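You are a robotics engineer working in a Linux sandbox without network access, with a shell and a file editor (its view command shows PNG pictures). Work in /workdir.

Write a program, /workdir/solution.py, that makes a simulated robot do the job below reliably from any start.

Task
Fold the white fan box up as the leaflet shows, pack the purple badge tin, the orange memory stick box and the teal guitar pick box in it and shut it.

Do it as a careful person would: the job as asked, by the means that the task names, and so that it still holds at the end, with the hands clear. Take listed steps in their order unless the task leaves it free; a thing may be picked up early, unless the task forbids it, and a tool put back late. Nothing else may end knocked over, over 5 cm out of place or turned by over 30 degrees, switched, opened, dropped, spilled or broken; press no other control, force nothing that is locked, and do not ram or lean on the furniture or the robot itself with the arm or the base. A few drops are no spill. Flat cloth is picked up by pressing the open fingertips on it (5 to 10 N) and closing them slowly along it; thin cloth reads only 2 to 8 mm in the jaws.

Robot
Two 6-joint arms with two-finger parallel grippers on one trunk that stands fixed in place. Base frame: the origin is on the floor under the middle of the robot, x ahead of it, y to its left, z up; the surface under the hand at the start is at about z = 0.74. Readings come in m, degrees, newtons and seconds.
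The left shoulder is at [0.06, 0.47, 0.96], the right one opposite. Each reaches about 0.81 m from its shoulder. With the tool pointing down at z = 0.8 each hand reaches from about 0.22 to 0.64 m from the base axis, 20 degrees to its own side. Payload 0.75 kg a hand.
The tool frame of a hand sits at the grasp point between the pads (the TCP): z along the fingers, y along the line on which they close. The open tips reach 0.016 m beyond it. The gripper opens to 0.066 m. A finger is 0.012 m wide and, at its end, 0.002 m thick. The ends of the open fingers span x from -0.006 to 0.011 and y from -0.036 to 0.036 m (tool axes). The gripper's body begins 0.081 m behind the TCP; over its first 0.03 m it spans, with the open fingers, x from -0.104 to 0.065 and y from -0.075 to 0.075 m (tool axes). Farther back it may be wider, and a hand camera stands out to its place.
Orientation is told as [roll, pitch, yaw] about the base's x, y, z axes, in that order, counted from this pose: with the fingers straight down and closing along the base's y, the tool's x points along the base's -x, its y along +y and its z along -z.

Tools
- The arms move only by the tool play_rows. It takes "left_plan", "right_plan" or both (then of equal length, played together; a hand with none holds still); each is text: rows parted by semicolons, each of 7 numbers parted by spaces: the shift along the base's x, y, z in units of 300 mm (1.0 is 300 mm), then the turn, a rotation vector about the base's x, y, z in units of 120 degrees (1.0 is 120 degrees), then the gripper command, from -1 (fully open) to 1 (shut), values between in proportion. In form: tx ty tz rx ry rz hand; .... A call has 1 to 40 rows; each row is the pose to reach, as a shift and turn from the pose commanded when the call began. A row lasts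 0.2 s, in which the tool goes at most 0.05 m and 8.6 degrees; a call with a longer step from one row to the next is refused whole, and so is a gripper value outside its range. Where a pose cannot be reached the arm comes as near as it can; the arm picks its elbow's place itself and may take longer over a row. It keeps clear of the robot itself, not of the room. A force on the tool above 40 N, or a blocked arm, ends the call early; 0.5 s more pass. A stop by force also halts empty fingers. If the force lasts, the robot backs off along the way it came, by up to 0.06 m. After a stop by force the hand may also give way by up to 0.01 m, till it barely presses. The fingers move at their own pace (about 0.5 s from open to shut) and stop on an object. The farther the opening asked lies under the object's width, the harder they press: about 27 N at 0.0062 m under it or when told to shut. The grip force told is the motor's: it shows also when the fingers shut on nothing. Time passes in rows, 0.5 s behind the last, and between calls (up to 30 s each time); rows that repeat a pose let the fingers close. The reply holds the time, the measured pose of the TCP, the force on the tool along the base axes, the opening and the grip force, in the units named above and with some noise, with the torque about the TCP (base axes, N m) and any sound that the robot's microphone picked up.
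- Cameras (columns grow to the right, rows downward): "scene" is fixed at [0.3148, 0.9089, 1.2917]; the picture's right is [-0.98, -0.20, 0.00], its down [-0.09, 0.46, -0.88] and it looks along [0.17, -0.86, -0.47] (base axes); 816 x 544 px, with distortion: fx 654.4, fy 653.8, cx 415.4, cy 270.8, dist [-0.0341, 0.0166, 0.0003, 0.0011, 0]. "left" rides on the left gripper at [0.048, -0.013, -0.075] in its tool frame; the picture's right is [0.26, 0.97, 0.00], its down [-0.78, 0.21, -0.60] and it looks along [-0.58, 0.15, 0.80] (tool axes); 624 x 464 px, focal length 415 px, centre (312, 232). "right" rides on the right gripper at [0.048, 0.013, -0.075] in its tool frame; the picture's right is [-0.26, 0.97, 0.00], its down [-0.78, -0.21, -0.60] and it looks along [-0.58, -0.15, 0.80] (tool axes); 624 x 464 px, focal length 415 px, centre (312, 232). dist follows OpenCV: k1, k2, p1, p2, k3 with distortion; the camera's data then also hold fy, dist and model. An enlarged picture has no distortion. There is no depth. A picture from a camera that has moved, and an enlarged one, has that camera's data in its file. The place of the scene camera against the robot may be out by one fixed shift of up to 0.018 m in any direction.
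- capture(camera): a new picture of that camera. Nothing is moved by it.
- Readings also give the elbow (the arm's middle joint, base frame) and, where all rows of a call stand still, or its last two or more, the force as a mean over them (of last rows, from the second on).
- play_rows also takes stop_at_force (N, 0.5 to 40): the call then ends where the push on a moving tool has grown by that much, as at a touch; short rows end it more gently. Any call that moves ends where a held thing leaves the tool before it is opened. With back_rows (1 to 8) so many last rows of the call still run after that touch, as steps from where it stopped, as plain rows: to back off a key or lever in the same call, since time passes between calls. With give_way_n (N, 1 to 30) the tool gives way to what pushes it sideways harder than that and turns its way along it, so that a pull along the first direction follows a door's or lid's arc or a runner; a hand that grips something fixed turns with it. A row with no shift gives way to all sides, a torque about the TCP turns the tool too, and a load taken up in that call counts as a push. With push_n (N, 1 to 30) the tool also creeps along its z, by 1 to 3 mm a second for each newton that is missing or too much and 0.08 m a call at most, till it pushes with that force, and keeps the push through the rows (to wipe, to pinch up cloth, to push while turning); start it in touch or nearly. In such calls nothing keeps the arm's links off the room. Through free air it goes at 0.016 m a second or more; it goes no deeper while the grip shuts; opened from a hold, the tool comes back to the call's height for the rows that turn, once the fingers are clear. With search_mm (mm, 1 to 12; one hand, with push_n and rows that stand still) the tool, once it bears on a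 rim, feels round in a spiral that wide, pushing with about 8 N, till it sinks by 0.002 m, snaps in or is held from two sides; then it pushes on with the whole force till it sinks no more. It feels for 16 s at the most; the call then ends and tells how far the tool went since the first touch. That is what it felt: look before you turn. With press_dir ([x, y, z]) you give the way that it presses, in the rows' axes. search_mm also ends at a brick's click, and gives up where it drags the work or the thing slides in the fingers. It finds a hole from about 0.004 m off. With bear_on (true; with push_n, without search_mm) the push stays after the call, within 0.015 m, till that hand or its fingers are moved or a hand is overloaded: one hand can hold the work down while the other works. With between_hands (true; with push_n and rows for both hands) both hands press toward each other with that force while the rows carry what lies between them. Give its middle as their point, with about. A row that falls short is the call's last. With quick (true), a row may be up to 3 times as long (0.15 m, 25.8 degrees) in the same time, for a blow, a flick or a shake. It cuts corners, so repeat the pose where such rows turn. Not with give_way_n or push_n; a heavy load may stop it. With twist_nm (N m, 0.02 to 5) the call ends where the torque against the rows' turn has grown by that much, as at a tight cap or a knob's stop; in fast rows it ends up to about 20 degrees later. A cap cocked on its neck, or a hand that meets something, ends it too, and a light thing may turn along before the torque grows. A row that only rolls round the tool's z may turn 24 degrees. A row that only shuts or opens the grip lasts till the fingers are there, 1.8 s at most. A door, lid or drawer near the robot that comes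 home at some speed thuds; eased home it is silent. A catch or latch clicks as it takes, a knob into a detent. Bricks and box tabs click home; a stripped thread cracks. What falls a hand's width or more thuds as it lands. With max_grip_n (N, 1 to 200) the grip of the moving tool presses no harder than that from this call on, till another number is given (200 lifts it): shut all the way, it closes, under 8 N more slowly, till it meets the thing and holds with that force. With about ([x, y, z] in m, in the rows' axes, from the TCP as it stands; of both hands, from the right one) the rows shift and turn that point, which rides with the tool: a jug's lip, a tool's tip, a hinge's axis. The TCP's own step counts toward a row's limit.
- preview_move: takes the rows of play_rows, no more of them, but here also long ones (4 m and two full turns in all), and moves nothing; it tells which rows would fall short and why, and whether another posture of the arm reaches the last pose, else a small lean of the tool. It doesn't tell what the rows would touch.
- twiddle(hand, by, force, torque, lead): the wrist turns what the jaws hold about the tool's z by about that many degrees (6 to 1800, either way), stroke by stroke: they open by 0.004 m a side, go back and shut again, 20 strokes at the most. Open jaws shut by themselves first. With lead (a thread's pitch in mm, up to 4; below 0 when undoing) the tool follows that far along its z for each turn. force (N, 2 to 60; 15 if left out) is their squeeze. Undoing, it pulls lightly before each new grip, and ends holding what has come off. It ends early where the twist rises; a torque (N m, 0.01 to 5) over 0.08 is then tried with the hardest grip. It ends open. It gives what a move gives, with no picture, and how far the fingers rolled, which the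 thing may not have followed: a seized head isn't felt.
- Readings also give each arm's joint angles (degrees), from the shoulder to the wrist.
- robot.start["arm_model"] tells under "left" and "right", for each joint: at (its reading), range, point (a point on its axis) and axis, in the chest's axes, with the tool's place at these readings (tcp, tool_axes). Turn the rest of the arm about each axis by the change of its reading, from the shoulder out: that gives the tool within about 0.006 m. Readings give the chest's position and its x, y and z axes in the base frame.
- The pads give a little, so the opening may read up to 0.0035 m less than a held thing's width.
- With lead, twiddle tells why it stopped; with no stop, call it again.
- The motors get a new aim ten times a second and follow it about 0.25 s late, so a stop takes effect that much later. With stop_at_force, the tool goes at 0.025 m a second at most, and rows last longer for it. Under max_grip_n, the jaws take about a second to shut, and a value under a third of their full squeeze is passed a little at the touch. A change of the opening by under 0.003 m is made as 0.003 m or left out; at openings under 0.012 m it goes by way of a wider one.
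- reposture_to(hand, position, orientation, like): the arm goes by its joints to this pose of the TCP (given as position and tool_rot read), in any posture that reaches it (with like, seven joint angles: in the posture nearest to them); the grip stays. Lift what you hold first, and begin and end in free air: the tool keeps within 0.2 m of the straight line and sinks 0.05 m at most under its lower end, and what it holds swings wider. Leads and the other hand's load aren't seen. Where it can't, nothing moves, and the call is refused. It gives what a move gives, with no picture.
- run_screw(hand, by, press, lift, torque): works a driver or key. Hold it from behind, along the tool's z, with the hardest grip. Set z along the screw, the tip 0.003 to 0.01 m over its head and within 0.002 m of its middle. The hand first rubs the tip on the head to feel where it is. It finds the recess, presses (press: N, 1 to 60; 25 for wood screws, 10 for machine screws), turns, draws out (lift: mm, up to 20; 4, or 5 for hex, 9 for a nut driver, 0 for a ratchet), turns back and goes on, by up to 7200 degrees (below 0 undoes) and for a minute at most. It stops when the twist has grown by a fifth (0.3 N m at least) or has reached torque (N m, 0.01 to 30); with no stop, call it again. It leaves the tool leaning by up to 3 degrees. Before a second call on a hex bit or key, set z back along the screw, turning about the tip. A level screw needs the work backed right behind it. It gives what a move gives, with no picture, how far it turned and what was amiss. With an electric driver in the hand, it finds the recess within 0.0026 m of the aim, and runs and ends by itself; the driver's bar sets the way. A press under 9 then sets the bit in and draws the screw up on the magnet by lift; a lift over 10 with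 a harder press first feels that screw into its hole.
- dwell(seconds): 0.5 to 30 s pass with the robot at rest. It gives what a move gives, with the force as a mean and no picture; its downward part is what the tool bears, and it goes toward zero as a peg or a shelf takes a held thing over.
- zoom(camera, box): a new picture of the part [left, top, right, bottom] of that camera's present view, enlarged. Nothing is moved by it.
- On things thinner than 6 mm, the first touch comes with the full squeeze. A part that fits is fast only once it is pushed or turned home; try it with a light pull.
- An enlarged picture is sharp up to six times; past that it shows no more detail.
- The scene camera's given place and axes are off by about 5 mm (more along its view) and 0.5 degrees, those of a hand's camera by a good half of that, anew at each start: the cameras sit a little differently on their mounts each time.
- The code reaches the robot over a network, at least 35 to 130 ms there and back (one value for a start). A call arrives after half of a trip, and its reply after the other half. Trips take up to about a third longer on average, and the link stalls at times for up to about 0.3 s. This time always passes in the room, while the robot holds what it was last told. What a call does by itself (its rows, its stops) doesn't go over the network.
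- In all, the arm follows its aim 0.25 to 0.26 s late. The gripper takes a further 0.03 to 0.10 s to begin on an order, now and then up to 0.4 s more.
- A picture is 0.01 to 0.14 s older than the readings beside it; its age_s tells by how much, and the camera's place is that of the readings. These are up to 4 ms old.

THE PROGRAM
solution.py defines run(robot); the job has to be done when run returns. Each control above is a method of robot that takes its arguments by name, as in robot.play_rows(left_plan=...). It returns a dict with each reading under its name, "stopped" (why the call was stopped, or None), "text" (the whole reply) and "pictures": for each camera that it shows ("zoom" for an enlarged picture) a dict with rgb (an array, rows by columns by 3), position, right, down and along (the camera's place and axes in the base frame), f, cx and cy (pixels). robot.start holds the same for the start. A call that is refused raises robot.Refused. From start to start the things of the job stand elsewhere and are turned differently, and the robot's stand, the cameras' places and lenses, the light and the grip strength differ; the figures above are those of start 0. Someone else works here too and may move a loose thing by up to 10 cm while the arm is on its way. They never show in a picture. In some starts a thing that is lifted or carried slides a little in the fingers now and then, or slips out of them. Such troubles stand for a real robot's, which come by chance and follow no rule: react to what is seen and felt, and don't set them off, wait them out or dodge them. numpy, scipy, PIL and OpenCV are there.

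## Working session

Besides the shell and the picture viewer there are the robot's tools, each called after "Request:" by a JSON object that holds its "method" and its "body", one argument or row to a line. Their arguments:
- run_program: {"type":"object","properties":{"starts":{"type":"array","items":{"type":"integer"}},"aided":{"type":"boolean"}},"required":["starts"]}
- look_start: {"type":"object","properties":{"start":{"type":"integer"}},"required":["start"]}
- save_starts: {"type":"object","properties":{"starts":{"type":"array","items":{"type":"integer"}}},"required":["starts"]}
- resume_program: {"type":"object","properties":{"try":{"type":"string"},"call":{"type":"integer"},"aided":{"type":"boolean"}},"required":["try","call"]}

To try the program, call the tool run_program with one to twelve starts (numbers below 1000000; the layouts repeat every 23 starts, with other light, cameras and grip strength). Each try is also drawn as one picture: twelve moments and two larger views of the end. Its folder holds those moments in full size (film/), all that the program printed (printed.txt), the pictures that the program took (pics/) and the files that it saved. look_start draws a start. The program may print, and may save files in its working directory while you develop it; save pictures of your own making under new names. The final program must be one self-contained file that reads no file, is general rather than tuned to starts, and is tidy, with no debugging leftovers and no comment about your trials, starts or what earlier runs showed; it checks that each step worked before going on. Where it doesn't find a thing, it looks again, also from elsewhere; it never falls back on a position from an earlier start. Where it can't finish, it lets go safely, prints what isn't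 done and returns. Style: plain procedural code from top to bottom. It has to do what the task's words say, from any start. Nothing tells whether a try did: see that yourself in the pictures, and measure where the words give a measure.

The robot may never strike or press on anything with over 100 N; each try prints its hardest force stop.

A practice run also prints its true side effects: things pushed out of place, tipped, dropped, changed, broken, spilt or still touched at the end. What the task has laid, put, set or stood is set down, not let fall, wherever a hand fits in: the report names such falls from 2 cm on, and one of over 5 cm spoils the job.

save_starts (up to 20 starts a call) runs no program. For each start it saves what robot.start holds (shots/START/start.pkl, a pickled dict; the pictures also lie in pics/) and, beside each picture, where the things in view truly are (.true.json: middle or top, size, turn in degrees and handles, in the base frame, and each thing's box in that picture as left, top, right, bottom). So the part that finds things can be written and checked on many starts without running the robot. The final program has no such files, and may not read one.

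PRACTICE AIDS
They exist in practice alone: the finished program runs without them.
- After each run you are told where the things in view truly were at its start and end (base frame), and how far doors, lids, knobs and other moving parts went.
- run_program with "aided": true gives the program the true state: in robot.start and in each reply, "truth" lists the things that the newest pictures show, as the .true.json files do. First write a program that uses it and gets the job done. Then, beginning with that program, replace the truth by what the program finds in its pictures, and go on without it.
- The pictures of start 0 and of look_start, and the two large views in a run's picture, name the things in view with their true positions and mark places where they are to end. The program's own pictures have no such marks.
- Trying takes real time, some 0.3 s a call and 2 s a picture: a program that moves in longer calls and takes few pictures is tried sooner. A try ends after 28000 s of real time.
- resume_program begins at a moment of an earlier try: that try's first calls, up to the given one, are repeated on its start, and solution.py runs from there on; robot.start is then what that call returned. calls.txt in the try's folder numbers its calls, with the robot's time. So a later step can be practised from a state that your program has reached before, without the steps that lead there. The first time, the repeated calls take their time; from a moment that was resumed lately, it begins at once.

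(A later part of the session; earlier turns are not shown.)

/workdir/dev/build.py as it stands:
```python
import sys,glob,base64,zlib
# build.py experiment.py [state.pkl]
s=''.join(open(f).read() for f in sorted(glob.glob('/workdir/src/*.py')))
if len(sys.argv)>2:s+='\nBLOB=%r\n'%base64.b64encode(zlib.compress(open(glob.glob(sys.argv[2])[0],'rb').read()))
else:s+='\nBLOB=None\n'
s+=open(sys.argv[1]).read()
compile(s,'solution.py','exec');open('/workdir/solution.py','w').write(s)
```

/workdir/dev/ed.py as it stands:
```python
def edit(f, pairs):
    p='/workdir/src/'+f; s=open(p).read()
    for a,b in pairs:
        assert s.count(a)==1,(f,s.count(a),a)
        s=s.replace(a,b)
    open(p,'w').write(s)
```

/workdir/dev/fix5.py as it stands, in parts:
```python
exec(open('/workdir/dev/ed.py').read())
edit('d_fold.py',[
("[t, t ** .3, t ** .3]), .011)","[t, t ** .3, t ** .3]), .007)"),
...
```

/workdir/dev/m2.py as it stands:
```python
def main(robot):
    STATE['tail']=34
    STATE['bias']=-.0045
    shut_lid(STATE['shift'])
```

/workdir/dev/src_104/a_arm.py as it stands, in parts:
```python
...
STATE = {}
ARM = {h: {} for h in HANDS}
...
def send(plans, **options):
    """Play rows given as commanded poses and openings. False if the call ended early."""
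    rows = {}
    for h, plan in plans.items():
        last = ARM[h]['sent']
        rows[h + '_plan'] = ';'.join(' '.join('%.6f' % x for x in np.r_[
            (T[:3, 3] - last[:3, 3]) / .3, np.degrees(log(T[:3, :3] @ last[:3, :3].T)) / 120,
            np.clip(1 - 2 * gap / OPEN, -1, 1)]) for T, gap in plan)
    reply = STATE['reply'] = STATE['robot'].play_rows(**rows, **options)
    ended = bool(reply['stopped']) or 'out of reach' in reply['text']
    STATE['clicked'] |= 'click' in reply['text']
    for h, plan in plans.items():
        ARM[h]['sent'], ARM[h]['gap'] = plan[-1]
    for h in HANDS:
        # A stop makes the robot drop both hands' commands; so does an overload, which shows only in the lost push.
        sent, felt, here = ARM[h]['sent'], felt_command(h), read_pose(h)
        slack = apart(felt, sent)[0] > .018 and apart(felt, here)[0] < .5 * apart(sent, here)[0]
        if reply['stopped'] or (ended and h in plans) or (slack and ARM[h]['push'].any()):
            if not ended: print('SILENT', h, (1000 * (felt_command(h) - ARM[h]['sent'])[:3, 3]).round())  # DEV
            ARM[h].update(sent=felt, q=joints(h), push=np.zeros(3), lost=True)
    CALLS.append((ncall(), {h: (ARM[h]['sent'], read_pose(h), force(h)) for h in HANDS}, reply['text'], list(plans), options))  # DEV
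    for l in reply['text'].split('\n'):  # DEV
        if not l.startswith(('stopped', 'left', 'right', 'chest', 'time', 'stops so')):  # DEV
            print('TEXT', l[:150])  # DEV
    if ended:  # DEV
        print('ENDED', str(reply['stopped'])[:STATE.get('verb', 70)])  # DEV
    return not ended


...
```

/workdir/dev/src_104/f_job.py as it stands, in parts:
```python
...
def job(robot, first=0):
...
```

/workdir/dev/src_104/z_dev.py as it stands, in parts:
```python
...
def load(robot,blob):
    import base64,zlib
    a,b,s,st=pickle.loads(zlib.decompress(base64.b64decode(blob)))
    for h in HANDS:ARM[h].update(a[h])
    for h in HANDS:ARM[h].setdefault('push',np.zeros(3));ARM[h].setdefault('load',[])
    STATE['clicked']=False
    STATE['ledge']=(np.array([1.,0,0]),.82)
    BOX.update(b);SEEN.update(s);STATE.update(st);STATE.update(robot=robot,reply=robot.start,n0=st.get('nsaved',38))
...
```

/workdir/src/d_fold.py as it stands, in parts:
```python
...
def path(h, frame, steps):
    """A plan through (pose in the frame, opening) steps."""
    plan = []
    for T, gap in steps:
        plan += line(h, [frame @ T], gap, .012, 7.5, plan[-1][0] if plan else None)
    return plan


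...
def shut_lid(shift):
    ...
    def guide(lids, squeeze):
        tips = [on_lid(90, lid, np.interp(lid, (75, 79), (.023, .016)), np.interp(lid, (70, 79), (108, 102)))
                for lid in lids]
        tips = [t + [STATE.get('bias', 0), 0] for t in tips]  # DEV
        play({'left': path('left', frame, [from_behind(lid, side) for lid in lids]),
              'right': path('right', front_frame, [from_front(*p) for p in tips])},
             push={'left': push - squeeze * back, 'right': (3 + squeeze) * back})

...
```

```bash
cd /workdir && grep -B1 -A1 SILENT runs/09[0-9]_start*/log.txt | cut -c1-190 | tail -40; python3 - <<'E'
import pickle,numpy as np
np.set_printoptions(precision=1,suppress=True,linewidth=200)
for r in ('103','105'):
  C=pickle.load(open('runs/%s_start31/calls.pkl'%r,'rb'))
  for n,hs,text,pl,opt in C:
    if 669<=n<=678:
        print(n,pl,*[(h[0],((hs[h][1]-hs[h][0])[:3,3]*1000),hs[h][2]) for h in ['right']], [l for l in text.split('\n') if l.startswith(('right_joint','right_wrist'))])
E
```

```text
--
runs/098_start26/log.txt-turned t1111 | tip [-28 -52 79] err [2 -1 -4] F [-0 -16 2] gap 0/20N
runs/098_start26/log.txt:SILENT right [ -4.  -6. -22.]
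runs/098_start26/log.txt-in t1114 | tip [-29 -58 54] err [1 1 -1] F [2 9 -0] gap 0/20N
--
runs/098_start27/log.txt-turned t1073 | tip [-26 -52 80] err [2 -1 -2] F [-2 -14 2] gap 0/24N
runs/098_start27/log.txt:SILENT right [ -5.  -5. -23.]
runs/098_start27/log.txt-in t1075 | tip [-26 -60 52] err [2 -1 -4] F [2 8 -0] gap 0/24N
--
runs/098_start28/log.txt-turned t1187 | tip [-26 -52 79] err [1 -1 -3] F [-2 -14 2] gap 0/25N
runs/098_start28/log.txt:SILENT right [ -3.  -8. -24.]
runs/098_start28/log.txt-in t1189 | tip [-26 -60 53] err [1 -1 -2] F [2 9 0] gap 0/26N
--
runs/099_start30/log.txt-turned t1075 | tip [-27 -52 79] err [1 -1 -3] F [-3 -14 2] gap 0/22N
runs/099_start30/log.txt:SILENT right [ -8.  -6. -26.]
runs/099_start30/log.txt-in t1078 | tip [-27 -59 51] err [0 -0 -4] F [2 9 0] gap 0/23N
--
runs/099_start32/log.txt-turned t1158 | tip [-30 -55 77] err [-0 -2 -5] F [-1 -15 1] gap 0/22N
runs/099_start32/log.txt:SILENT right [ -4.  -7. -23.]
runs/099_start32/log.txt-in t1164 | tip [-30 -62 52] err [0 0 0] F [1 7 0] gap 0/22N
--
runs/099_start35/log.txt-turned t1083 | tip [-31 -50 80] err [1 -1 -3] F [-2 -15 2] gap 0/25N
runs/099_start35/log.txt:SILENT right [ -5.  -6. -21.]
runs/099_start35/log.txt-in t1086 | tip [-31 -58 53] err [1 -1 -2] F [2 8 -1] gap 0/26N
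--
runs/099_start36/log.txt-turned t1062 | tip [-27 -52 79] err [1 -1 -3] F [-1 -15 3] gap 0/20N
runs/099_start36/log.txt:SILENT right [ -1.  -9. -23.]
runs/099_start36/log.txt-in t1064 | tip [-27 -60 52] err [1 -1 -4] F [0 6 -0] gap 0/20N
--
runs/099_start38/log.txt-turned t1216 | tip [-24 -53 79] err [2 -1 -4] F [-1 -15 2] gap 0/18N
runs/099_start38/log.txt:SILENT right [ -7.  -5. -25.]
runs/099_start38/log.txt-in t1223 | tip [-26 -59 54] err [1 1 -1] F [2 9 -4] gap 0/19N
--
runs/099_start40/log.txt-turned t1127 | tip [-31 -52 79] err [-0 -1 -3] F [-1 -15 3] gap 0/26N
runs/099_start40/log.txt:SILENT right [ -4.  -8. -25.]
runs/099_start40/log.txt-in t1129 | tip [-31 -59 52] err [0 -1 -3] F [1 9 0] gap 0/25N
--
runs/099_start41/log.txt-turned t1110 | tip [-27 -54 78] err [1 -2 -5] F [-2 -15 1] gap 0/19N
runs/099_start41/log.txt:SILENT right [ -6.  -4. -20.]
runs/099_start41/log.txt-in t1115 | tip [-27 -59 55] err [0 0 0] F [2 9 -0] gap 0/19N
669 ['left'] ('r', array([ 7.5,  3.1, 14.2]), array([ 0.5, -1.7, 13.4])) ['right_wrist_torque: [0.04, -0.1, 0.02]', 'right_joint angles: [61.9, 50.2, 0.0, 70.0, 16.8, 21.9, -109.9]']
670 ['left'] ('r', array([ 7.6,  3.1, 14.4]), array([ 0.5, -2.2, 14. ])) ['right_wrist_torque: [0.07, -0.17, -0.01]', 'right_joint angles: [61.9, 50.3, 0.0, 70.0, 16.8, 21.9, -109.9]']
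671 ['right'] ('r', array([ -0.4,  -6.6, -11.1]), array([-4.6, -8.6,  1.4])) ['right_wrist_torque: [0.14, -0.02, -0.06]', 'right_joint angles: [61.8, 50.4, 0.0, 72.8, 18.0, 19.2, -111.2]']
672 ['left'] ('r', array([ -0.4,  -6.3, -11.2]), array([-4.1, -7.7,  3.1])) ['right_wrist_torque: [0.14, -0.09, -0.07]', 'right_joint angles: [61.8, 50.5, 0.0, 72.7, 18.0, 19.3, -111.2]']
673 ['right'] ('r', array([ -1.4,  -6.9, -10.1]), array([-4.1, -8.3,  0.5])) ['right_wrist_torque: [0.16, -0.04, -0.07]', 'right_joint angles: [61.9, 43.0, 0.0, 72.4, 13.8, 26.8, -106.9]']
674 ['right'] ('r', array([  2.5,  -6.6, -11.7]), array([ -5.9, -13.5,   2.3])) ['right_wrist_torque: [0.12, -0.06, -0.09]', 'right_joint angles: [62.2, 50.7, 0.0, 61.7, 12.2, 29.4, -104.7]']
675 ['left', 'right'] ('r', array([ -1.1,  -7.9, -29.6]), array([ 7.1, 12.7, -5.1])) ['right_wrist_torque: [-0.17, 0.04, 0.07]', 'right_joint angles: [62.2, 52.0, 0.0, 65.0, 14.5, 24.3, -107.3]']
676 ['right'] ('r', array([ -3.4,  -3.1, -25.1]), array([ 5.5,  9.2, -4.2])) ['right_wrist_torque: [0.15, -0.04, -0.04]', 'right_joint angles: [61.5, 40.9, 0.0, 77.6, 15.9, 23.7, -109.1]']
677 ['left'] ('r', array([ -3.5,  -3.5, -25. ]), array([ 4.7,  8. , -4.3])) ['right_wrist_torque: [0.14, -0.06, -0.06]', 'right_joint angles: [61.5, 40.8, 0.0, 77.6, 15.8, 23.8, -109.1]']
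678 ['left'] ('r', array([ -3.7,  -3.8, -24.5]), array([ 4.4,  8. , -3.4])) ['right_wrist_torque: [0.12, 0.01, -0.03]', 'right_joint angles: [61.5, 40.8, 0.0, 77.7, 15.8, 23.8, -109.1]']
669 ['left'] ('r', array([ 7.7,  2.9, 14.5]), array([ 0.4, -1.6, 12.6])) ['right_wrist_torque: [0.0, -0.12, 0.03]', 'right_joint angles: [61.9, 50.2, 0.0, 70.0, 16.8, 21.9, -109.9]']
670 ['left'] ('r', array([ 7.7,  2.9, 14.5]), array([-0.2, -1.2, 13.7])) ['right_wrist_torque: [0.03, -0.11, 0.03]', 'right_joint angles: [61.9, 50.2, 0.0, 70.0, 16.8, 21.9, -109.9]']
671 ['right'] ('r', array([ -0.3,  -6.3, -11.5]), array([-3.8, -8.7,  3.4])) ['right_wrist_torque: [0.12, -0.05, -0.1]', 'right_joint angles: [61.7, 50.5, 0.0, 72.7, 19.1, 19.3, -112.5]']
672 ['left'] ('r', array([ -0.3,  -6. , -11.4]), array([-4.4, -7.3,  1.8])) ['right_wrist_torque: [0.17, -0.03, -0.08]', 'right_joint angles: [61.7, 50.5, 0.0, 72.6, 19.0, 19.4, -112.5]']
673 ['right'] ('r', array([ -1.3,  -6.8, -10.1]), array([-5. , -8.3,  0.1])) ['right_wrist_torque: [0.17, -0.05, -0.04]', 'right_joint angles: [61.8, 43.1, 0.0, 72.1, 14.2, 27.3, -107.2]']
674 ['right'] ('r', array([  1.7,  -6.7, -12.2]), array([ -6.1, -13.5,   2.7])) ['right_wrist_torque: [0.12, -0.04, -0.07]', 'right_joint angles: [62.2, 50.6, 0.0, 62.0, 12.5, 29.1, -105.1]']
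675 ['left', 'right'] ('r', array([ 5.7, -3. , -7.5]), array([ 6. ,  9.4, -0.4])) ['right_wrist_torque: [-0.17, 0.17, 0.02]', 'right_joint angles: [62.3, 49.8, 0.0, 63.7, 12.6, 27.4, -105.0]']
676 ['left', 'right'] ('r', array([5.2, 0.5, 2.4]), array([ 5.7,  9.3, -2.9])) ['right_wrist_torque: [-0.18, 0.04, 0.06]', 'right_joint angles: [62.0, 48.4, 0.0, 66.6, 16.7, 22.2, -109.3]']
677 ['right'] ('r', array([ 2.8,  3.1, -0.2]), array([ 4.6,  9.1, -3.8])) ['right_wrist_torque: [0.19, -0.03, -0.06]', 'right_joint angles: [61.2, 39.4, 0.0, 76.5, 16.6, 23.6, -109.7]']
678 ['left'] ('r', array([ 2.7,  2.8, -0. ]), array([ 4.7,  7.8, -4.2])) ['right_wrist_torque: [0.13, -0.05, -0.04]', 'right_joint angles: [61.2, 39.3, 0.0, 76.6, 16.6, 23.6, -109.6]']
```

```bash
cd /workdir && grep -B1 -A1 SILENT runs/0[6-9][0-9]_start*/log.txt | grep -v "^--" | awk '/SILENT/{s=$0; getline n; if (n !~ /log.txt-in t/ ) print p "\n" s "\n" n} {p=$0}' | cut -c1-170 | sed 's/runs\///; s/log.txt//' | tail -45; grep -c SILENT runs/09[6-9]_start*/log.txt | tr '\n' ' ' | sed 's/runs\///g; s/\/log.txt//g'
```

```text
090_start2/-  sv 0.97 0.93 [24. 37.  4. 20.] feL=-10 feR=-11 beL=-10 beR=-12 |pe 2 3 -0.7
090_start2/:SILENT right [ -9.  -6. -22.]
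090_start2/-hold rm4 t447 @[-4 -10] | tip [2 250 11] err [-0 -4 8] F [-4 -11 22] gap 28/0N
090_start2/-r0.90/6   sv 0.91 0.92 [22.] beL=83 |pe 4 4 -0.8
090_start2/:SILENT right [10.  9. 34.]
090_start2/:SILENT right [ -0. -11. -22.]
090_start2/-r0.89/4   sv 0.77 0.75 [19.] beR=83 |pe 1 4 -0.1
090_start2/:SILENT right [-1. 13. 33.]
090_start2/-hold rm2 t509 @[-3 -8] | tip [2 250 11] err [-0 -4 8] F [-3 -7 21] gap 28/0N
090_start5/-hold rm4 t327 @[-1 -8] | tip [0 250 11] err [-2 -5 8] F [-2 -5 21] gap 28/0N
090_start5/:SILENT right [  1. -10. -20.]
090_start5/-r0.89/7   sv 0.79 0.82 [37.] beL=83 |pe 0 1 0.3
090_start5/:SILENT right [  1. -10. -20.]
090_start5/:SILENT right [ 4. 10. 30.]
090_start5/-hold rm3 t360 @[-1 -7] | tip [1 251 11] err [-1 -4 8] F [1 3 19] gap 28/0N
090_start5/-  sv 0.75 0.68 [21.] I=36 |pe 1 1 -0.3 TRUE I=43(36)
090_start5/:SILENT right [ 6.  5. 24.]
090_start5/-hold rm2 t491 I=43 @[-1 -5] | tip [0 251 12] err [-2 -4 9] F [1 1 24] gap 28/0N
090_start6/-  sv 0.74 0.70 [64.] I=12 |pe -5 -4 -0.4 TRUE beR=83(86)
090_start6/:SILENT right [ -5.  -6. -21.]
090_start6/-hold rm4 t522 @[4 -1] | tip [2 249 12] err [0 -5 9] F [-3 -10 22] gap 27/0N
090_start6/-  sv 0.74 0.71 [76.] I=27 |pe -4 -5 -0.3 TRUE I=22(27)
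090_start6/:SILENT right [ 7.  7. 31.]
090_start6/:SILENT right [ -3.  -9. -21.]
090_start6/-  sv 0.73 0.68 [50.] I=34 |pe -4 -5 -0.3 TRUE beR=83(86) I=37(34)
090_start6/:SILENT right [ 3. 12. 31.]
090_start6/-hold rm2 t569 I=37 @[3 -1] | tip [3 251 12] err [1 -4 9] F [2 7 23] gap 27/0N
090_start7/-brought t358 box 397 385 170 
090_start7/:SILENT right [-18.   7.  11.]
090_start7/-right 0.62 [ 0.61  0.41 -0.44 -1.4  -0.05  0.44] [-0.63  2.38  4.13  1.27  1.8   1.44]
090_start7/-  sv 0.89 0.86 [30. 39.  7. 17.] feL=-11 feR=-9 beL=-11 beR=-10 |pe -2 -5 0.5
090_start7/:SILENT right [ 13. -10. -27.]
090_start7/-hold rm4 t399 @[1 -2] | tip [-0 251 11] err [-2 -3 8] F [-1 -6 23] gap 28/0N
090_start9/-r0.80/1 r0.84/1 F 3>49 rm25 an6 (56/8) t621 F=42 T=53 I=51 @[2 -0] | tip [-0 -65 4] err [2 -1 0] F [13 -5 35] gap 52/10N
090_start9/:SILENT right [ -4.  -6. -21.]
090_start9/-  sv 0.71 0.66 [70.] F=16 |pe -2 -0 0.6
090_start9/:SILENT right [ -4.  -6. -21.]
090_start9/:SILENT right [ 6.  9. 32.]
090_start9/-hold rm3 t638 @[0 -5] | tip [1 251 11] err [-2 -3 8] F [-1 -3 22] gap 28/0N
090_start9/-  sv 0.83 0.60 [6.] F=49 |pe -3 -1 0.4 TRUE I=44(70)
090_start9/:SILENT right [ -4.  -7. -21.]
090_start9/-hold rm3 t712 I=44 @[1 -5] | tip [1 250 12] err [-2 -4 9] F [-1 -4 25] gap 28/0N
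096_start14:0 097_start19:1 097_start20:1 097_start21:0 097_start22:0 098_start21:1 098_start23:1 098_start24:0 098_start25:1 098_start26:1 098_start27:1 098_start28:1 098_start37:0 099_start29:0 099_start30:1 099_start31:0 099_start32:1 099_start33:0 099_start34:0 099_start35:1 099_start36:1 099_start38:1 099_start39:0 099_start40:1 099_start41:1 
```

```bash
cd /workdir && grep -B1 -A1 SILENT runs/0[6-9][0-9]_start*/log.txt | grep -v "^--" | awk '/SILENT/{s=$0; getline n; if (n !~ /log.txt-in t/ ) print s} {p=$0}' | cut -d/ -f2 | sort | uniq -c; grep -n "^TEXT" runs/09[6-9]*/log.txt | cut -d: -f3- | cut -c1-110 | sed 's/[0-9.]\+/N/g' | sort | uniq -c | sort -rn | head -12; grep -h "^ENDED" runs/09[6-9]*/log.txt | sed 's/[0-9.]\+/N/g' | sort | uniq -c | sort -rn | head; grep -n "slack" dev/src_063/a_arm.py dev/src_076/a_arm.py dev/src_086/a_arm.py | cut -c1-200
```

```text
      3 090_start2
      3 090_start5
      3 090_start6
      2 090_start7
      3 090_start9
      1 TEXT heard: click, click
     62 ENDED stopped in row N (left hand): the force on the tool passed its limit a
     16 ENDED None
      7 ENDED stopped in row N (left hand): the held thing left the tool; the comman
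      2 ENDED stopped in row N (left hand): the force on the tool changed by as much
      1 ENDED stopped in row N (right hand): the force on the tool passed its limit 
      1 ENDED stopped in row N (left hand): the force on the tool passed its limit 
      1 ENDED stopped in row N (left hand): the force on the tool changed by as muc
```

```bash
cd /workdir && python3 - <<'E'
import sys; sys.path.insert(0,'dev')
from ed import edit
edit('a_arm.py',[("(slack and ARM[h]['push'].any()):","(slack and ARM[h]['push'][2] < -5):")])
edit('d_fold.py',[("""        tips = [t + [STATE.get('bias', 0), 0] for t in tips]  # DEV
""","""        tips = [t + [np.interp(lid, (63, 67), (0, STATE.get('bias', 0))), 0] for t, lid in zip(tips, lids)]  # DEV
""")])
E
python3 dev/build.py dev/m2.py runs/103_start31/sL.pkl
```

```text
(no output)
```

Request:
{"method": "resume_program", "body": {
  "try": "103_start31",
  "call": 668,
  "aided": true
}}

```text
start 31: the program ran to its end; ended at 1152 s after 15 calls; force stops 0; side effects: none; picture: runs/106_start31/film.png
truly, at the start (base frame, m): white fan box middle [0.441, 0.144, 0.741], turned -16.0 degrees; purple badge tin middle [0.394, -0.254, 0.758], turned 22.0 degrees; white fan box inside top [0.442, 0.146, 0.743], turned -16.0 degrees; orange memory stick box middle [0.4, -0.174, 0.757], turned 3.0 degrees; teal guitar pick box middle [0.372, -0.1, 0.757], turned 19.0 degrees; brown goods board middle [0.39, -0.176, 0.744], turned 10.0 degrees; white fan box inner wall middle [0.402, 0.006, 0.741], turned to 0.0 degrees (shut 90.0, open 0.0); white fan box wall top middle [0.409, 0.031, 0.741], turned to -0.0 degrees (shut 90.0, open 0.0); white fan box front wall middle [0.416, 0.056, 0.741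], turned to -0.0 degrees (shut 90.0, open 0.0); white fan box right front ear middle [0.52, 0.023, 0.741], turned to -0.0 degrees (shut 90.0, open 0.0); white fan box left front ear middle [0.31, 0.083, 0.741], turned to -0.0 degrees (shut 90.0, open 0.0); yellow kids t-shirt middle [0.633, -0.286, 0.772], its own corners (two of the hem, then the upper outer ends) [[0.554, -0.29, 0.741], [0.626, -0.282, 0.741], [0.682, -0.384, 0.741], [0.578, -0.209, 0.741]], the middle of its top edge [0.717, -0.308, 0.745], 20% lying open; white fan box left side middle [0.336, 0.174, 0.741], turned to 0.0 degrees (shut 90.0, open 0.0); white fan box left back ear middle [0.362, 0.262, 0.741], turned to 0.0 degrees (shut 90.0, open 0.0); white fan box right side middle [0.546, 0.114, 0.741], turned to 0.0 degrees (shut 90.0, open 0.0); white fan box back wall middle [0.467, 0.232, 0.741], turned to -0.0 degrees (shut 90.0, open 0.0)
truly, at the end (base frame, m): white fan box middle [0.393, 0.18, 0.741], turned -17.0 degrees; purple badge tin middle [0.361, 0.175, 0.752], turned -8.0 degrees; orange memory stick box middle [0.404, 0.217, 0.751], turned 162.0 degrees; teal guitar pick box middle [0.417, 0.158, 0.751], turned 73.0 degrees; white fan box wall top middle [0.374, 0.117, 0.787], turned to 82.5 degrees (shut 90.0, open 0.0); white fan box front wall middle [0.373, 0.114, 0.764], turned to 89.4 degrees (shut 90.0, open 0.0); white fan box lid flap middle [0.376, 0.125, 0.769], turned to 86.9 degrees (shut 90.0, open 0.0); white fan box inner wall middle [0.375, 0.12, 0.765], turned to 96.5 degrees (shut 90.0, open 0.0); white fan box left front ear middle [0.318, 0.134, 0.764], turned to 89.6 degrees (shut 90.0, open 0.0); white fan box lid middle [0.396, 0.187, 0.787],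 turned to 92.6 degrees (shut 90.0, open 0.0); white fan box back wall middle [0.414, 0.247, 0.764], turned to 87.2 degrees (shut 90.0, open 0.0); white fan box left back ear middle [0.355, 0.261, 0.764], turned to 89.4 degrees (shut 90.0, open 0.0); white fan box left lid wing middle [0.316, 0.208, 0.77], turned to 89.1 degrees (shut 90.0, open 0.0); white fan box right back ear middle [0.472, 0.224, 0.764], turned to 89.4 degrees (shut 90.0, open 0.0); white fan box left side middle [0.311, 0.206, 0.764], turned to 89.1 degrees (shut 90.0, open 0.0); white fan box right lid wing middle [0.473, 0.159, 0.77], turned to 90.3 degrees (shut 90.0, open 0.0)
truly, parts that move: white fan box inner wall turns from 90 (shut) to 0 (open) degrees: 0 at the start, 0 to 96.5 on the way, 96.5 at the end; white fan box wall top turns from 90 (shut) to 0 (open) degrees: -0 at the start, -0 to 82.6 on the way, 82.5 at the end; white fan box front wall turns from 90 (shut) to 0 (open) degrees: -0 at the start, -0 to 90.1 on the way, 89.4 at the end; white fan box right front ear turns from 90 (shut) to 0 (open) degrees: -0 at the start, -0 to -0 on the way, -0 at the end; white fan box left front ear turns from 90 (shut) to 0 (open) degrees: -0 at the start, -0 to 90 on the way, 89.6 at the end; white fan box left side turns from 90 (shut) to 0 (open) degrees: 0 at the start, 0 to 89.1 on the way, 89.1 at the end; white fan box left back ear turns from 90 (shut) to 0 (open) degrees: 0 at the start, 0 to 90.1 on the way, 89.4 at the end; white fan box right side turns from 90 (shut) to 0 (open) degrees: 0 at the start, 0 to 88.9 on the way, 88.9 at the end
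lid rm17 side 1 t1127 B=91 Lid=46 @[5 2] | tip [-22 34 81] err [1 5 -2] F [5 4 -3] gap 61/0N
off t1130 B=90 Lid=44 @[4 -2] | tip [-23 -79 30] err [1 -2 -6] F [-1 -10 3] gap 0/23N
lid -2.0 t1132 B=91 Lid=61 @[5 -3] | tip [-24 22 70] err [-2 1 -2] F [1 1 4] gap 62/0N
at tuck t1134 B=91 Lid=61 @[5 -3] | tip [-25 -80 100] err [-1 -3 -4] F [-1 -10 1] gap 0/23N
turned t1137 B=85 Lid=69 tk=109 @[5 -3] | tip [-23 -52 79] err [2 -0 -3] F [-2 -15 2] gap 0/23N
sq t1138 B=86 Lid=68 tk=116 @[4 -3] | tip [-24 -50 81] err [0 2 -2] F [0 -10 1] gap 0/23N
sq t1138 B=86 Lid=68 tk=116 @[4 -3] | tip [-25 23 70] err [-2 1 -2] F [-2 4 4] gap 61/0N
in t1146 B=90 Lid=77 tk=112 @[5 -3] | tip [-24 -61 57] err [1 3 2] F [1 3 1] gap 0/22N
-7.8 t1146 B=90 Lid=77 tk=112 @[5 -3] | tip [-25 10 60] err [-2 -6 1] F [-1 3 10] gap 62/1N
out t1148 B=90 Lid=80 tk=96 @[4 -4] | tip [-25 8 58] err [-3 -8 -1] F [1 1 6] gap 62/1N
down t1150 B=87 Lid=92 tk=87 @[4 -3] | tip [-25 11 49] err [-3 -4 -2] F [-6 -1 5] gap 62/1N
```

```bash
cd /workdir && cat > dev/m2.py <<'E'
def main(robot):
    STATE['tail']=34
    STATE['bias']=-.007
    job(robot,8)
E
python3 dev/build.py dev/m2.py runs/099_start31/t8.pkl
```

```text
(no output)
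```

Request:
{"method": "resume_program", "body": {
  "try": "099_start31",
  "call": 652,
  "aided": true
}}

```text
start 31: the program ran to its end; ended at 1203 s after 46 calls; force stops 0; side effects: none; picture: runs/107_start31/film.png
truly, at the start (base frame, m): white fan box middle [0.441, 0.144, 0.741], turned -16.0 degrees; purple badge tin middle [0.394, -0.254, 0.758], turned 22.0 degrees; white fan box inside top [0.442, 0.146, 0.743], turned -16.0 degrees; orange memory stick box middle [0.4, -0.174, 0.757], turned 3.0 degrees; teal guitar pick box middle [0.372, -0.1, 0.757], turned 19.0 degrees; brown goods board middle [0.39, -0.176, 0.744], turned 10.0 degrees; white fan box inner wall middle [0.402, 0.006, 0.741], turned to 0.0 degrees (shut 90.0, open 0.0); white fan box wall top middle [0.409, 0.031, 0.741], turned to -0.0 degrees (shut 90.0, open 0.0); white fan box front wall middle [0.416, 0.056, 0.741], turned to -0.0 degrees (shut 90.0, open 0.0); white fan box right front ear middle [0.52, 0.023, 0.741], turned to -0.0 degrees (shut 90.0, open 0.0); white fan box left front ear middle [0.31, 0.083, 0.741], turned to -0.0 degrees (shut 90.0, open 0.0); yellow kids t-shirt middle [0.633, -0.286, 0.772], its own corners (two of the hem, then the upper outer ends) [[0.554, -0.29, 0.741], [0.626, -0.282, 0.741], [0.682, -0.384, 0.741], [0.578, -0.209, 0.741]], the middle of its top edge [0.717, -0.308, 0.745], 20% lying open; white fan box left side middle [0.336, 0.174, 0.741], turned to 0.0 degrees (shut 90.0, open 0.0); white fan box left back ear middle [0.362, 0.262, 0.741], turned to 0.0 degrees (shut 90.0, open 0.0); white fan box right side middle [0.546, 0.114, 0.741], turned to 0.0 degrees (shut 90.0, open 0.0);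 white fan box back wall middle [0.467, 0.232, 0.741], turned to -0.0 degrees (shut 90.0, open 0.0)
truly, at the end (base frame, m): white fan box middle [0.395, 0.177, 0.741], turned -18.0 degrees; white fan box inside top [0.396, 0.179, 0.743], turned -18.0 degrees; white fan box left back ear middle [0.357, 0.259, 0.764], turned to 89.5 degrees (shut 90.0, open 0.0); white fan box left lid wing middle [0.318, 0.207, 0.769], turned to 88.8 degrees (shut 90.0, open 0.0); white fan box left side middle [0.313, 0.205, 0.764], turned to 89.2 degrees (shut 90.0, open 0.0); white fan box back wall middle [0.417, 0.244, 0.764], turned to 87.2 degrees (shut 90.0, open 0.0); white fan box lid middle [0.397, 0.184, 0.786], turned to 93.5 degrees (shut 90.0, open 0.0); white fan box right back ear middle [0.474, 0.221, 0.764], turned to 89.5 degrees (shut 90.0, open 0.0); white fan box wall top middle [0.374, 0.115, 0.787], turned to 84.2 degrees (shut 90.0, open 0.0); white fan box lid flap middle [0.377, 0.122, 0.767], turned to 84.6 degrees (shut 90.0, open 0.0); white fan box inner wall middle [0.375, 0.118, 0.765], turned to 96.3 degrees (shut 90.0, open 0.0); white fan box front wall middle [0.373, 0.111, 0.764], turned to 89.5 degrees (shut 90.0, open 0.0); white fan box right lid wing middle [0.474, 0.156, 0.769], turned to 89.9 degrees (shut 90.0, open 0.0); white fan box right side middle [0.477, 0.15, 0.764], turned to 89.2 degrees (shut 90.0, open 0.0)
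truly, parts that move: white fan box inner wall turns from 90 (shut) to 0 (open) degrees: 0 at the start, 0 to 96.5 on the way, 96.3 at the end; white fan box wall top turns from 90 (shut) to 0 (open) degrees: -0 at the start, -0 to 84.2 on the way, 84.2 at the end; white fan box front wall turns from 90 (shut) to 0 (open) degrees: -0 at the start, -0 to 90.4 on the way, 89.5 at the end; white fan box right front ear turns from 90 (shut) to 0 (open) degrees: -0 at the start, -0 to -0 on the way, -0 at the end; white fan box left front ear turns from 90 (shut) to 0 (open) degrees: -0 at the start, -0 to 89.9 on the way, 89.6 at the end; white fan box left side turns from 90 (shut) to 0 (open) degrees: 0 at the start, 0 to 89.7 on the way, 89.2 at the end; white fan box left back ear turns from 90 (shut) to 0 (open) degrees: 0 at the start, 0 to 90.1 on the way, 89.5 at the end; white fan box right side turns from 90 (shut) to 0 (open) degrees: 0 at the start, 0 to 89.2 on the way, 89.2 at the end
r0.81/2 steady rm14 z47.4 sh[2 -1] t1101 @[6 5] | tip [-23 -69 45] err [2 1 0] F [0 -5 14] gap 8/3N
r0.96/2 lifted rm19 gap 44 t1110 B=70 Lid=15 tk=50 @[7 4] | tip [44 84 185] err [1 3 1] F [-8 6 4] gap 2/33N
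  mt 0.68/2 0.69/2 0.17/153 sv 0.76 [125.] B=25 |pe -4 -3 -0.8 TRUE T=83(87) I=96(93) Lid=2(7) B=28(25) tk=55(58)
  lk 151 first -4 last 151 B=24 Lid=8 |pe -4 -3 -0.8 TRUE T=83(87) I=96(93) Lid=2(8) B=28(24) tk=55(58)
SAVED sL call 668
lid rm17 side 1 t1133 B=91 Lid=45 @[4 3] | tip [-22 35 80] err [0 6 -2] F [6 4 -3] gap 61/0N
off t1137 B=90 Lid=45 @[4 -2] | tip [-23 -79 30] err [1 -2 -6] F [-2 -8 3] gap 0/23N
lid -2.0 t1138 B=91 Lid=61 @[4 -4] | tip [-24 23 70] err [-1 1 -2] F [-2 -0 5] gap 62/0N
at tuck t1140 B=90 Lid=61 @[4 -4] | tip [-25 -80 100] err [-1 -3 -4] F [-1 -9 2] gap 0/23N
turned t1143 B=84 Lid=73 tk=96 @[3 2] | tip [-22 -52 79] err [3 0 -3] F [-2 -14 2] gap 0/23N
sq t1144 B=84 Lid=73 tk=100 @[3 2] | tip [-23 -50 81] err [2 2 -1] F [-0 -10 2] gap 0/23N
sq t1144 B=84 Lid=73 tk=100 @[3 2] | tip [-25 23 69] err [-2 1 -4] F [4 5 3] gap 62/0N
in t1149 B=89 Lid=80 tk=95 @[4 -2] | tip [-24 -63 58] err [1 4 3] F [1 6 0] gap 0/23N
-3.5 t1149 B=89 Lid=80 tk=95 @[4 -2] | tip [-25 11 60] err [-2 -5 1] F [-5 4 5] gap 62/0N
out t1151 B=88 Lid=80 tk=94 @[3 -5] | tip [-26 8 60] err [-3 -8 1] F [-4 3 5] gap 62/0N
down t1153 B=87 Lid=93 tk=87 @[4 -4] | tip [-24 12 49] err [-1 -3 -2] F [-6 1 6] gap 62/1N
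  mt 0.53/2 0.61/4 0.30/29 0.56/4 0.04/160  lk 27 first 12 last -15 B=85 Lid=90 tk=90 |pe -5 -0 -1.6 TRUE Lid=93(90) beL=89(84) T=83(87) tk=87(90) I=96(93) beR=89(84)
pressed t1180 tk=85 @[6 -0] | tip [-3 -39 48] err [-3 1 0] F [-6 2 18] gap 49/0N
  mt 0.61/2 0.61/2 0.03/153 0.60/3 0.09/157  lk 90 first 89 last -34 B=89 Lid=87 tk=93 |pe -5 1 -1.6 TRUE T=84(87) Lid=94(87) tk=85(93) I=96(93) beL=90(84)
== shut t1184 box 395 177 -18 sL=89 feL=90 beL=90 F=90 T=84 I=96 B=87 Lid=94 wL=89 wR=90 tk=85
SAVED t9 call 692
The box is folded, packed and shut.
```

```bash
cd /workdir && cat > dev/m2.py <<'E'
def main(robot):
    STATE['tail']=34
    STATE['bias']=-.014
    job(robot,8)
E
python3 dev/build.py dev/m2.py runs/099_start31/t8.pkl
```

```text
(no output)
```

Request:
{"method": "resume_program", "body": {
  "try": "099_start31",
  "call": 652,
  "aided": true
}}

```text
start 31: the program ran to its end; ended at 1203 s after 44 calls; force stops 0; side effects: none; picture: runs/108_start31/film.png
truly, at the start (base frame, m): white fan box middle [0.441, 0.144, 0.741], turned -16.0 degrees; purple badge tin middle [0.394, -0.254, 0.758], turned 22.0 degrees; white fan box inside top [0.442, 0.146, 0.743], turned -16.0 degrees; orange memory stick box middle [0.4, -0.174, 0.757], turned 3.0 degrees; teal guitar pick box middle [0.372, -0.1, 0.757], turned 19.0 degrees; brown goods board middle [0.39, -0.176, 0.744], turned 10.0 degrees; white fan box inner wall middle [0.402, 0.006, 0.741], turned to 0.0 degrees (shut 90.0, open 0.0); white fan box wall top middle [0.409, 0.031, 0.741], turned to -0.0 degrees (shut 90.0, open 0.0); white fan box front wall middle [0.416, 0.056, 0.741], turned to -0.0 degrees (shut 90.0, open 0.0); white fan box right front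 ear middle [0.52, 0.023, 0.741], turned to -0.0 degrees (shut 90.0, open 0.0); white fan box left front ear middle [0.31, 0.083, 0.741], turned to -0.0 degrees (shut 90.0, open 0.0); yellow kids t-shirt middle [0.633, -0.286, 0.772], its own corners (two of the hem, then the upper outer ends) [[0.554, -0.29, 0.741], [0.626, -0.282, 0.741], [0.682, -0.384, 0.741], [0.578, -0.209, 0.741]], the middle of its top edge [0.717, -0.308, 0.745], 20% lying open; white fan box left side middle [0.336, 0.174, 0.741], turned to 0.0 degrees (shut 90.0, open 0.0); white fan box left back ear middle [0.362, 0.262, 0.741], turned to 0.0 degrees (shut 90.0, open 0.0); white fan box right side middle [0.546, 0.114, 0.741], turned to 0.0 degrees (shut 90.0, open 0.0); white fan box back wall middle [0.467, 0.232, 0.741], turned to -0.0 degrees (shut 90.0, open 0.0)
truly, at the end (base frame, m): white fan box middle [0.391, 0.177, 0.741], turned -18.0 degrees; white fan box inside top [0.391, 0.179, 0.743], turned -18.0 degrees; white fan box left back ear middle [0.353, 0.258, 0.764], turned to 89.6 degrees (shut 90.0, open 0.0); white fan box left lid wing middle [0.314, 0.207, 0.766], turned to 88.8 degrees (shut 90.0, open 0.0); white fan box left side middle [0.308, 0.203, 0.764], turned to 89.7 degrees (shut 90.0, open 0.0); white fan box back wall middle [0.412, 0.244, 0.764], turned to 87.4 degrees (shut 90.0, open 0.0); white fan box lid middle [0.393, 0.184, 0.783], turned to 95.5 degrees (shut 90.0, open 0.0); white fan box right back ear middle [0.469, 0.221, 0.764], turned to 89.6 degrees (shut 90.0, open 0.0); white fan box wall top middle [0.371, 0.114, 0.787], turned to 82.6 degrees (shut 90.0, open 0.0); white fan box inner wall middle [0.372, 0.118, 0.765], turned to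 96.5 degrees (shut 90.0, open 0.0); white fan box lid flap middle [0.373, 0.122, 0.762], turned to 84.1 degrees (shut 90.0, open 0.0); white fan box front wall middle [0.37, 0.111, 0.764], turned to 89.4 degrees (shut 90.0, open 0.0); white fan box right lid wing middle [0.471, 0.157, 0.766], turned to 90.0 degrees (shut 90.0, open 0.0); white fan box right side middle [0.473, 0.151, 0.764], turned to 89.7 degrees (shut 90.0, open 0.0)
truly, parts that move: white fan box inner wall turns from 90 (shut) to 0 (open) degrees: 0 at the start, 0 to 96.5 on the way, 96.5 at the end; white fan box wall top turns from 90 (shut) to 0 (open) degrees: -0 at the start, -0 to 82.6 on the way, 82.6 at the end; white fan box front wall turns from 90 (shut) to 0 (open) degrees: -0 at the start, -0 to 90.6 on the way, 89.4 at the end; white fan box right front ear turns from 90 (shut) to 0 (open) degrees: -0 at the start, -0 to -0 on the way, -0 at the end; white fan box left front ear turns from 90 (shut) to 0 (open) degrees: -0 at the start, -0 to 90 on the way, 89.6 at the end; white fan box left side turns from 90 (shut) to 0 (open) degrees: 0 at the start, 0 to 89.7 on the way, 89.7 at the end; white fan box left back ear turns from 90 (shut) to 0 (open) degrees: 0 at the start, 0 to 90.1 on the way, 89.6 at the end; white fan box right side turns from 90 (shut) to 0 (open) degrees: 0 at the start, 0 to 89.7 on the way, 89.7 at the end
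r0.82/2 steady rm14 z47.8 sh[2 -1] t1101 @[6 3] | tip [-23 -69 45] err [1 1 1] F [1 -7 15] gap 8/3N
r1.00/2 lifted rm19 gap 43 t1110 B=71 Lid=15 tk=50 @[7 3] | tip [43 84 184] err [1 3 1] F [-7 6 5] gap 2/33N
  mt 0.65/2 0.64/2 0.17/161 sv 0.74 [127.] B=24 |pe -4 -3 -0.7 TRUE T=83(87) F=90(88) I=96(93) Lid=0(7) B=28(24) tk=55(58)
  lk 149 first -3 last 149 B=27 Lid=2 |pe -4 -3 -0.7 TRUE T=83(87) F=90(88) I=96(93) tk=55(58)
SAVED sL call 668
lid rm17 side 1 t1134 B=91 Lid=46 @[4 3] | tip [-22 35 80] err [1 6 -3] F [6 4 -3] gap 61/0N
off t1137 B=91 Lid=45 @[4 -0] | tip [-23 -80 31] err [1 -2 -5] F [-2 -10 1] gap 0/23N
lid -2.0 t1138 B=91 Lid=61 @[4 -3] | tip [-23 22 71] err [-0 1 -2] F [2 2 4] gap 62/1N
at tuck t1141 B=91 Lid=61 @[4 -3] | tip [-24 -80 100] err [-0 -3 -4] F [-2 -10 0] gap 0/23N
turned t1143 B=88 Lid=66 tk=112 @[4 -3] | tip [-23 -52 80] err [2 -0 -3] F [-3 -14 2] gap 0/23N
sq t1144 B=90 Lid=63 tk=121 @[3 -3] | tip [-24 -50 81] err [1 2 -1] F [0 -6 1] gap 0/23N
sq t1144 B=90 Lid=63 tk=121 @[3 -3] | tip [-24 21 70] err [-1 -0 -2] F [2 5 4] gap 62/0N
in t1147 B=90 Lid=78 tk=97 @[1 -6] | tip [-25 -68 60] err [-1 6 5] F [2 7 -4] gap 0/23N
-2.0 t1147 B=90 Lid=78 tk=97 @[1 -6] | tip [-27 8 59] err [-5 -8 0] F [-3 3 4] gap 62/0N
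out t1149 B=88 Lid=82 tk=93 @[1 -8] | tip [-27 6 58] err [-5 -10 -0] F [-2 1 2] gap 62/0N
down t1151 B=87 Lid=92 tk=87 @[1 -5] | tip [-25 11 49] err [-2 -4 -2] F [-3 -1 6] gap 62/1N
  mt 0.61/4 0.61/6 0.10/32 0.61/5 0.10/160  lk 30 first 25 last -15 B=85 Lid=90 tk=90 |pe -5 -0 -1.0 TRUE beL=89(83) T=83(87) tk=87(90) I=96(93) beR=89(83)
pressed t1179 Lid=95 tk=84 @[6 -0] | tip [-3 -38 45] err [-3 2 -3] F [-3 2 13] gap 49/0N
  mt 0.58/2 0.58/2 0.03/151 0.62/2 0.08/157  lk 86 first 81 last -35 B=89 Lid=87 tk=93 |pe -4 -0 -1.1 TRUE T=83(87) Lid=96(87) I=96(93) tk=84(93) beL=90(83)
== shut t1183 box 391 177 -18 sL=90 feL=90 beL=90 F=89 T=83 I=96 B=87 Lid=96 wL=89 wR=90 tk=84
SAVED t9 call 690
The box is folded, packed and shut.
```

```bash
cd /workdir && grep -h "^pressed" runs/09[6-9]*/log.txt | sed 's/.*| //' 
```

```text
tip [-2 -39 49] err [-2 1 1] F [-4 3 21] gap 49/0N
tip [-3 -40 46] err [-3 -0 -2] F [-5 2 17] gap 50/0N
tip [-3 -40 45] err [-3 0 -3] F [-1 -0 14] gap 51/1N
tip [-2 -38 47] err [-2 2 -1] F [-4 2 17] gap 50/0N
tip [-2 -41 49] err [-2 -1 1] F [-3 1 20] gap 50/0N
tip [-3 -40 49] err [-3 -0 1] F [-3 3 20] gap 49/0N
tip [-2 -39 50] err [-2 1 2] F [-6 3 21] gap 50/0N
tip [3 -41 46] err [3 -1 -2] F [4 -1 18] gap 50/0N
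tip [-3 -39 49] err [-3 1 1] F [-8 4 20] gap 49/0N
tip [-3 -39 49] err [-3 1 1] F [-6 4 19] gap 49/0N
tip [-3 -39 48] err [-3 1 -0] F [-9 5 19] gap 50/0N
tip [-2 -39 49] err [-2 1 1] F [-3 1 21] gap 49/0N
tip [-3 -40 47] err [-3 0 -1] F [-6 4 17] gap 49/0N
tip [-2 -40 49] err [-2 0 1] F [-3 3 21] gap 50/0N
tip [2 -44 41] err [2 -4 -7] F [1 -0 5] gap 50/0N
tip [-2 -39 50] err [-2 1 2] F [-5 3 21] gap 49/0N
tip [-3 -40 50] err [-3 -0 2] F [-5 2 19] gap 49/0N
tip [-2 -39 48] err [-2 1 0] F [-3 2 20] gap 49/0N
tip [-4 -39 50] err [0 0 0] F [-2 1 2] gap 50/0N
tip [-2 -39 50] err [-2 1 2] F [-4 4 20] gap 49/0N
tip [-3 -39 49] err [-3 1 1] F [-5 4 20] gap 49/0N
tip [-3 -39 48] err [-3 1 0] F [-4 3 18] gap 49/0N
```

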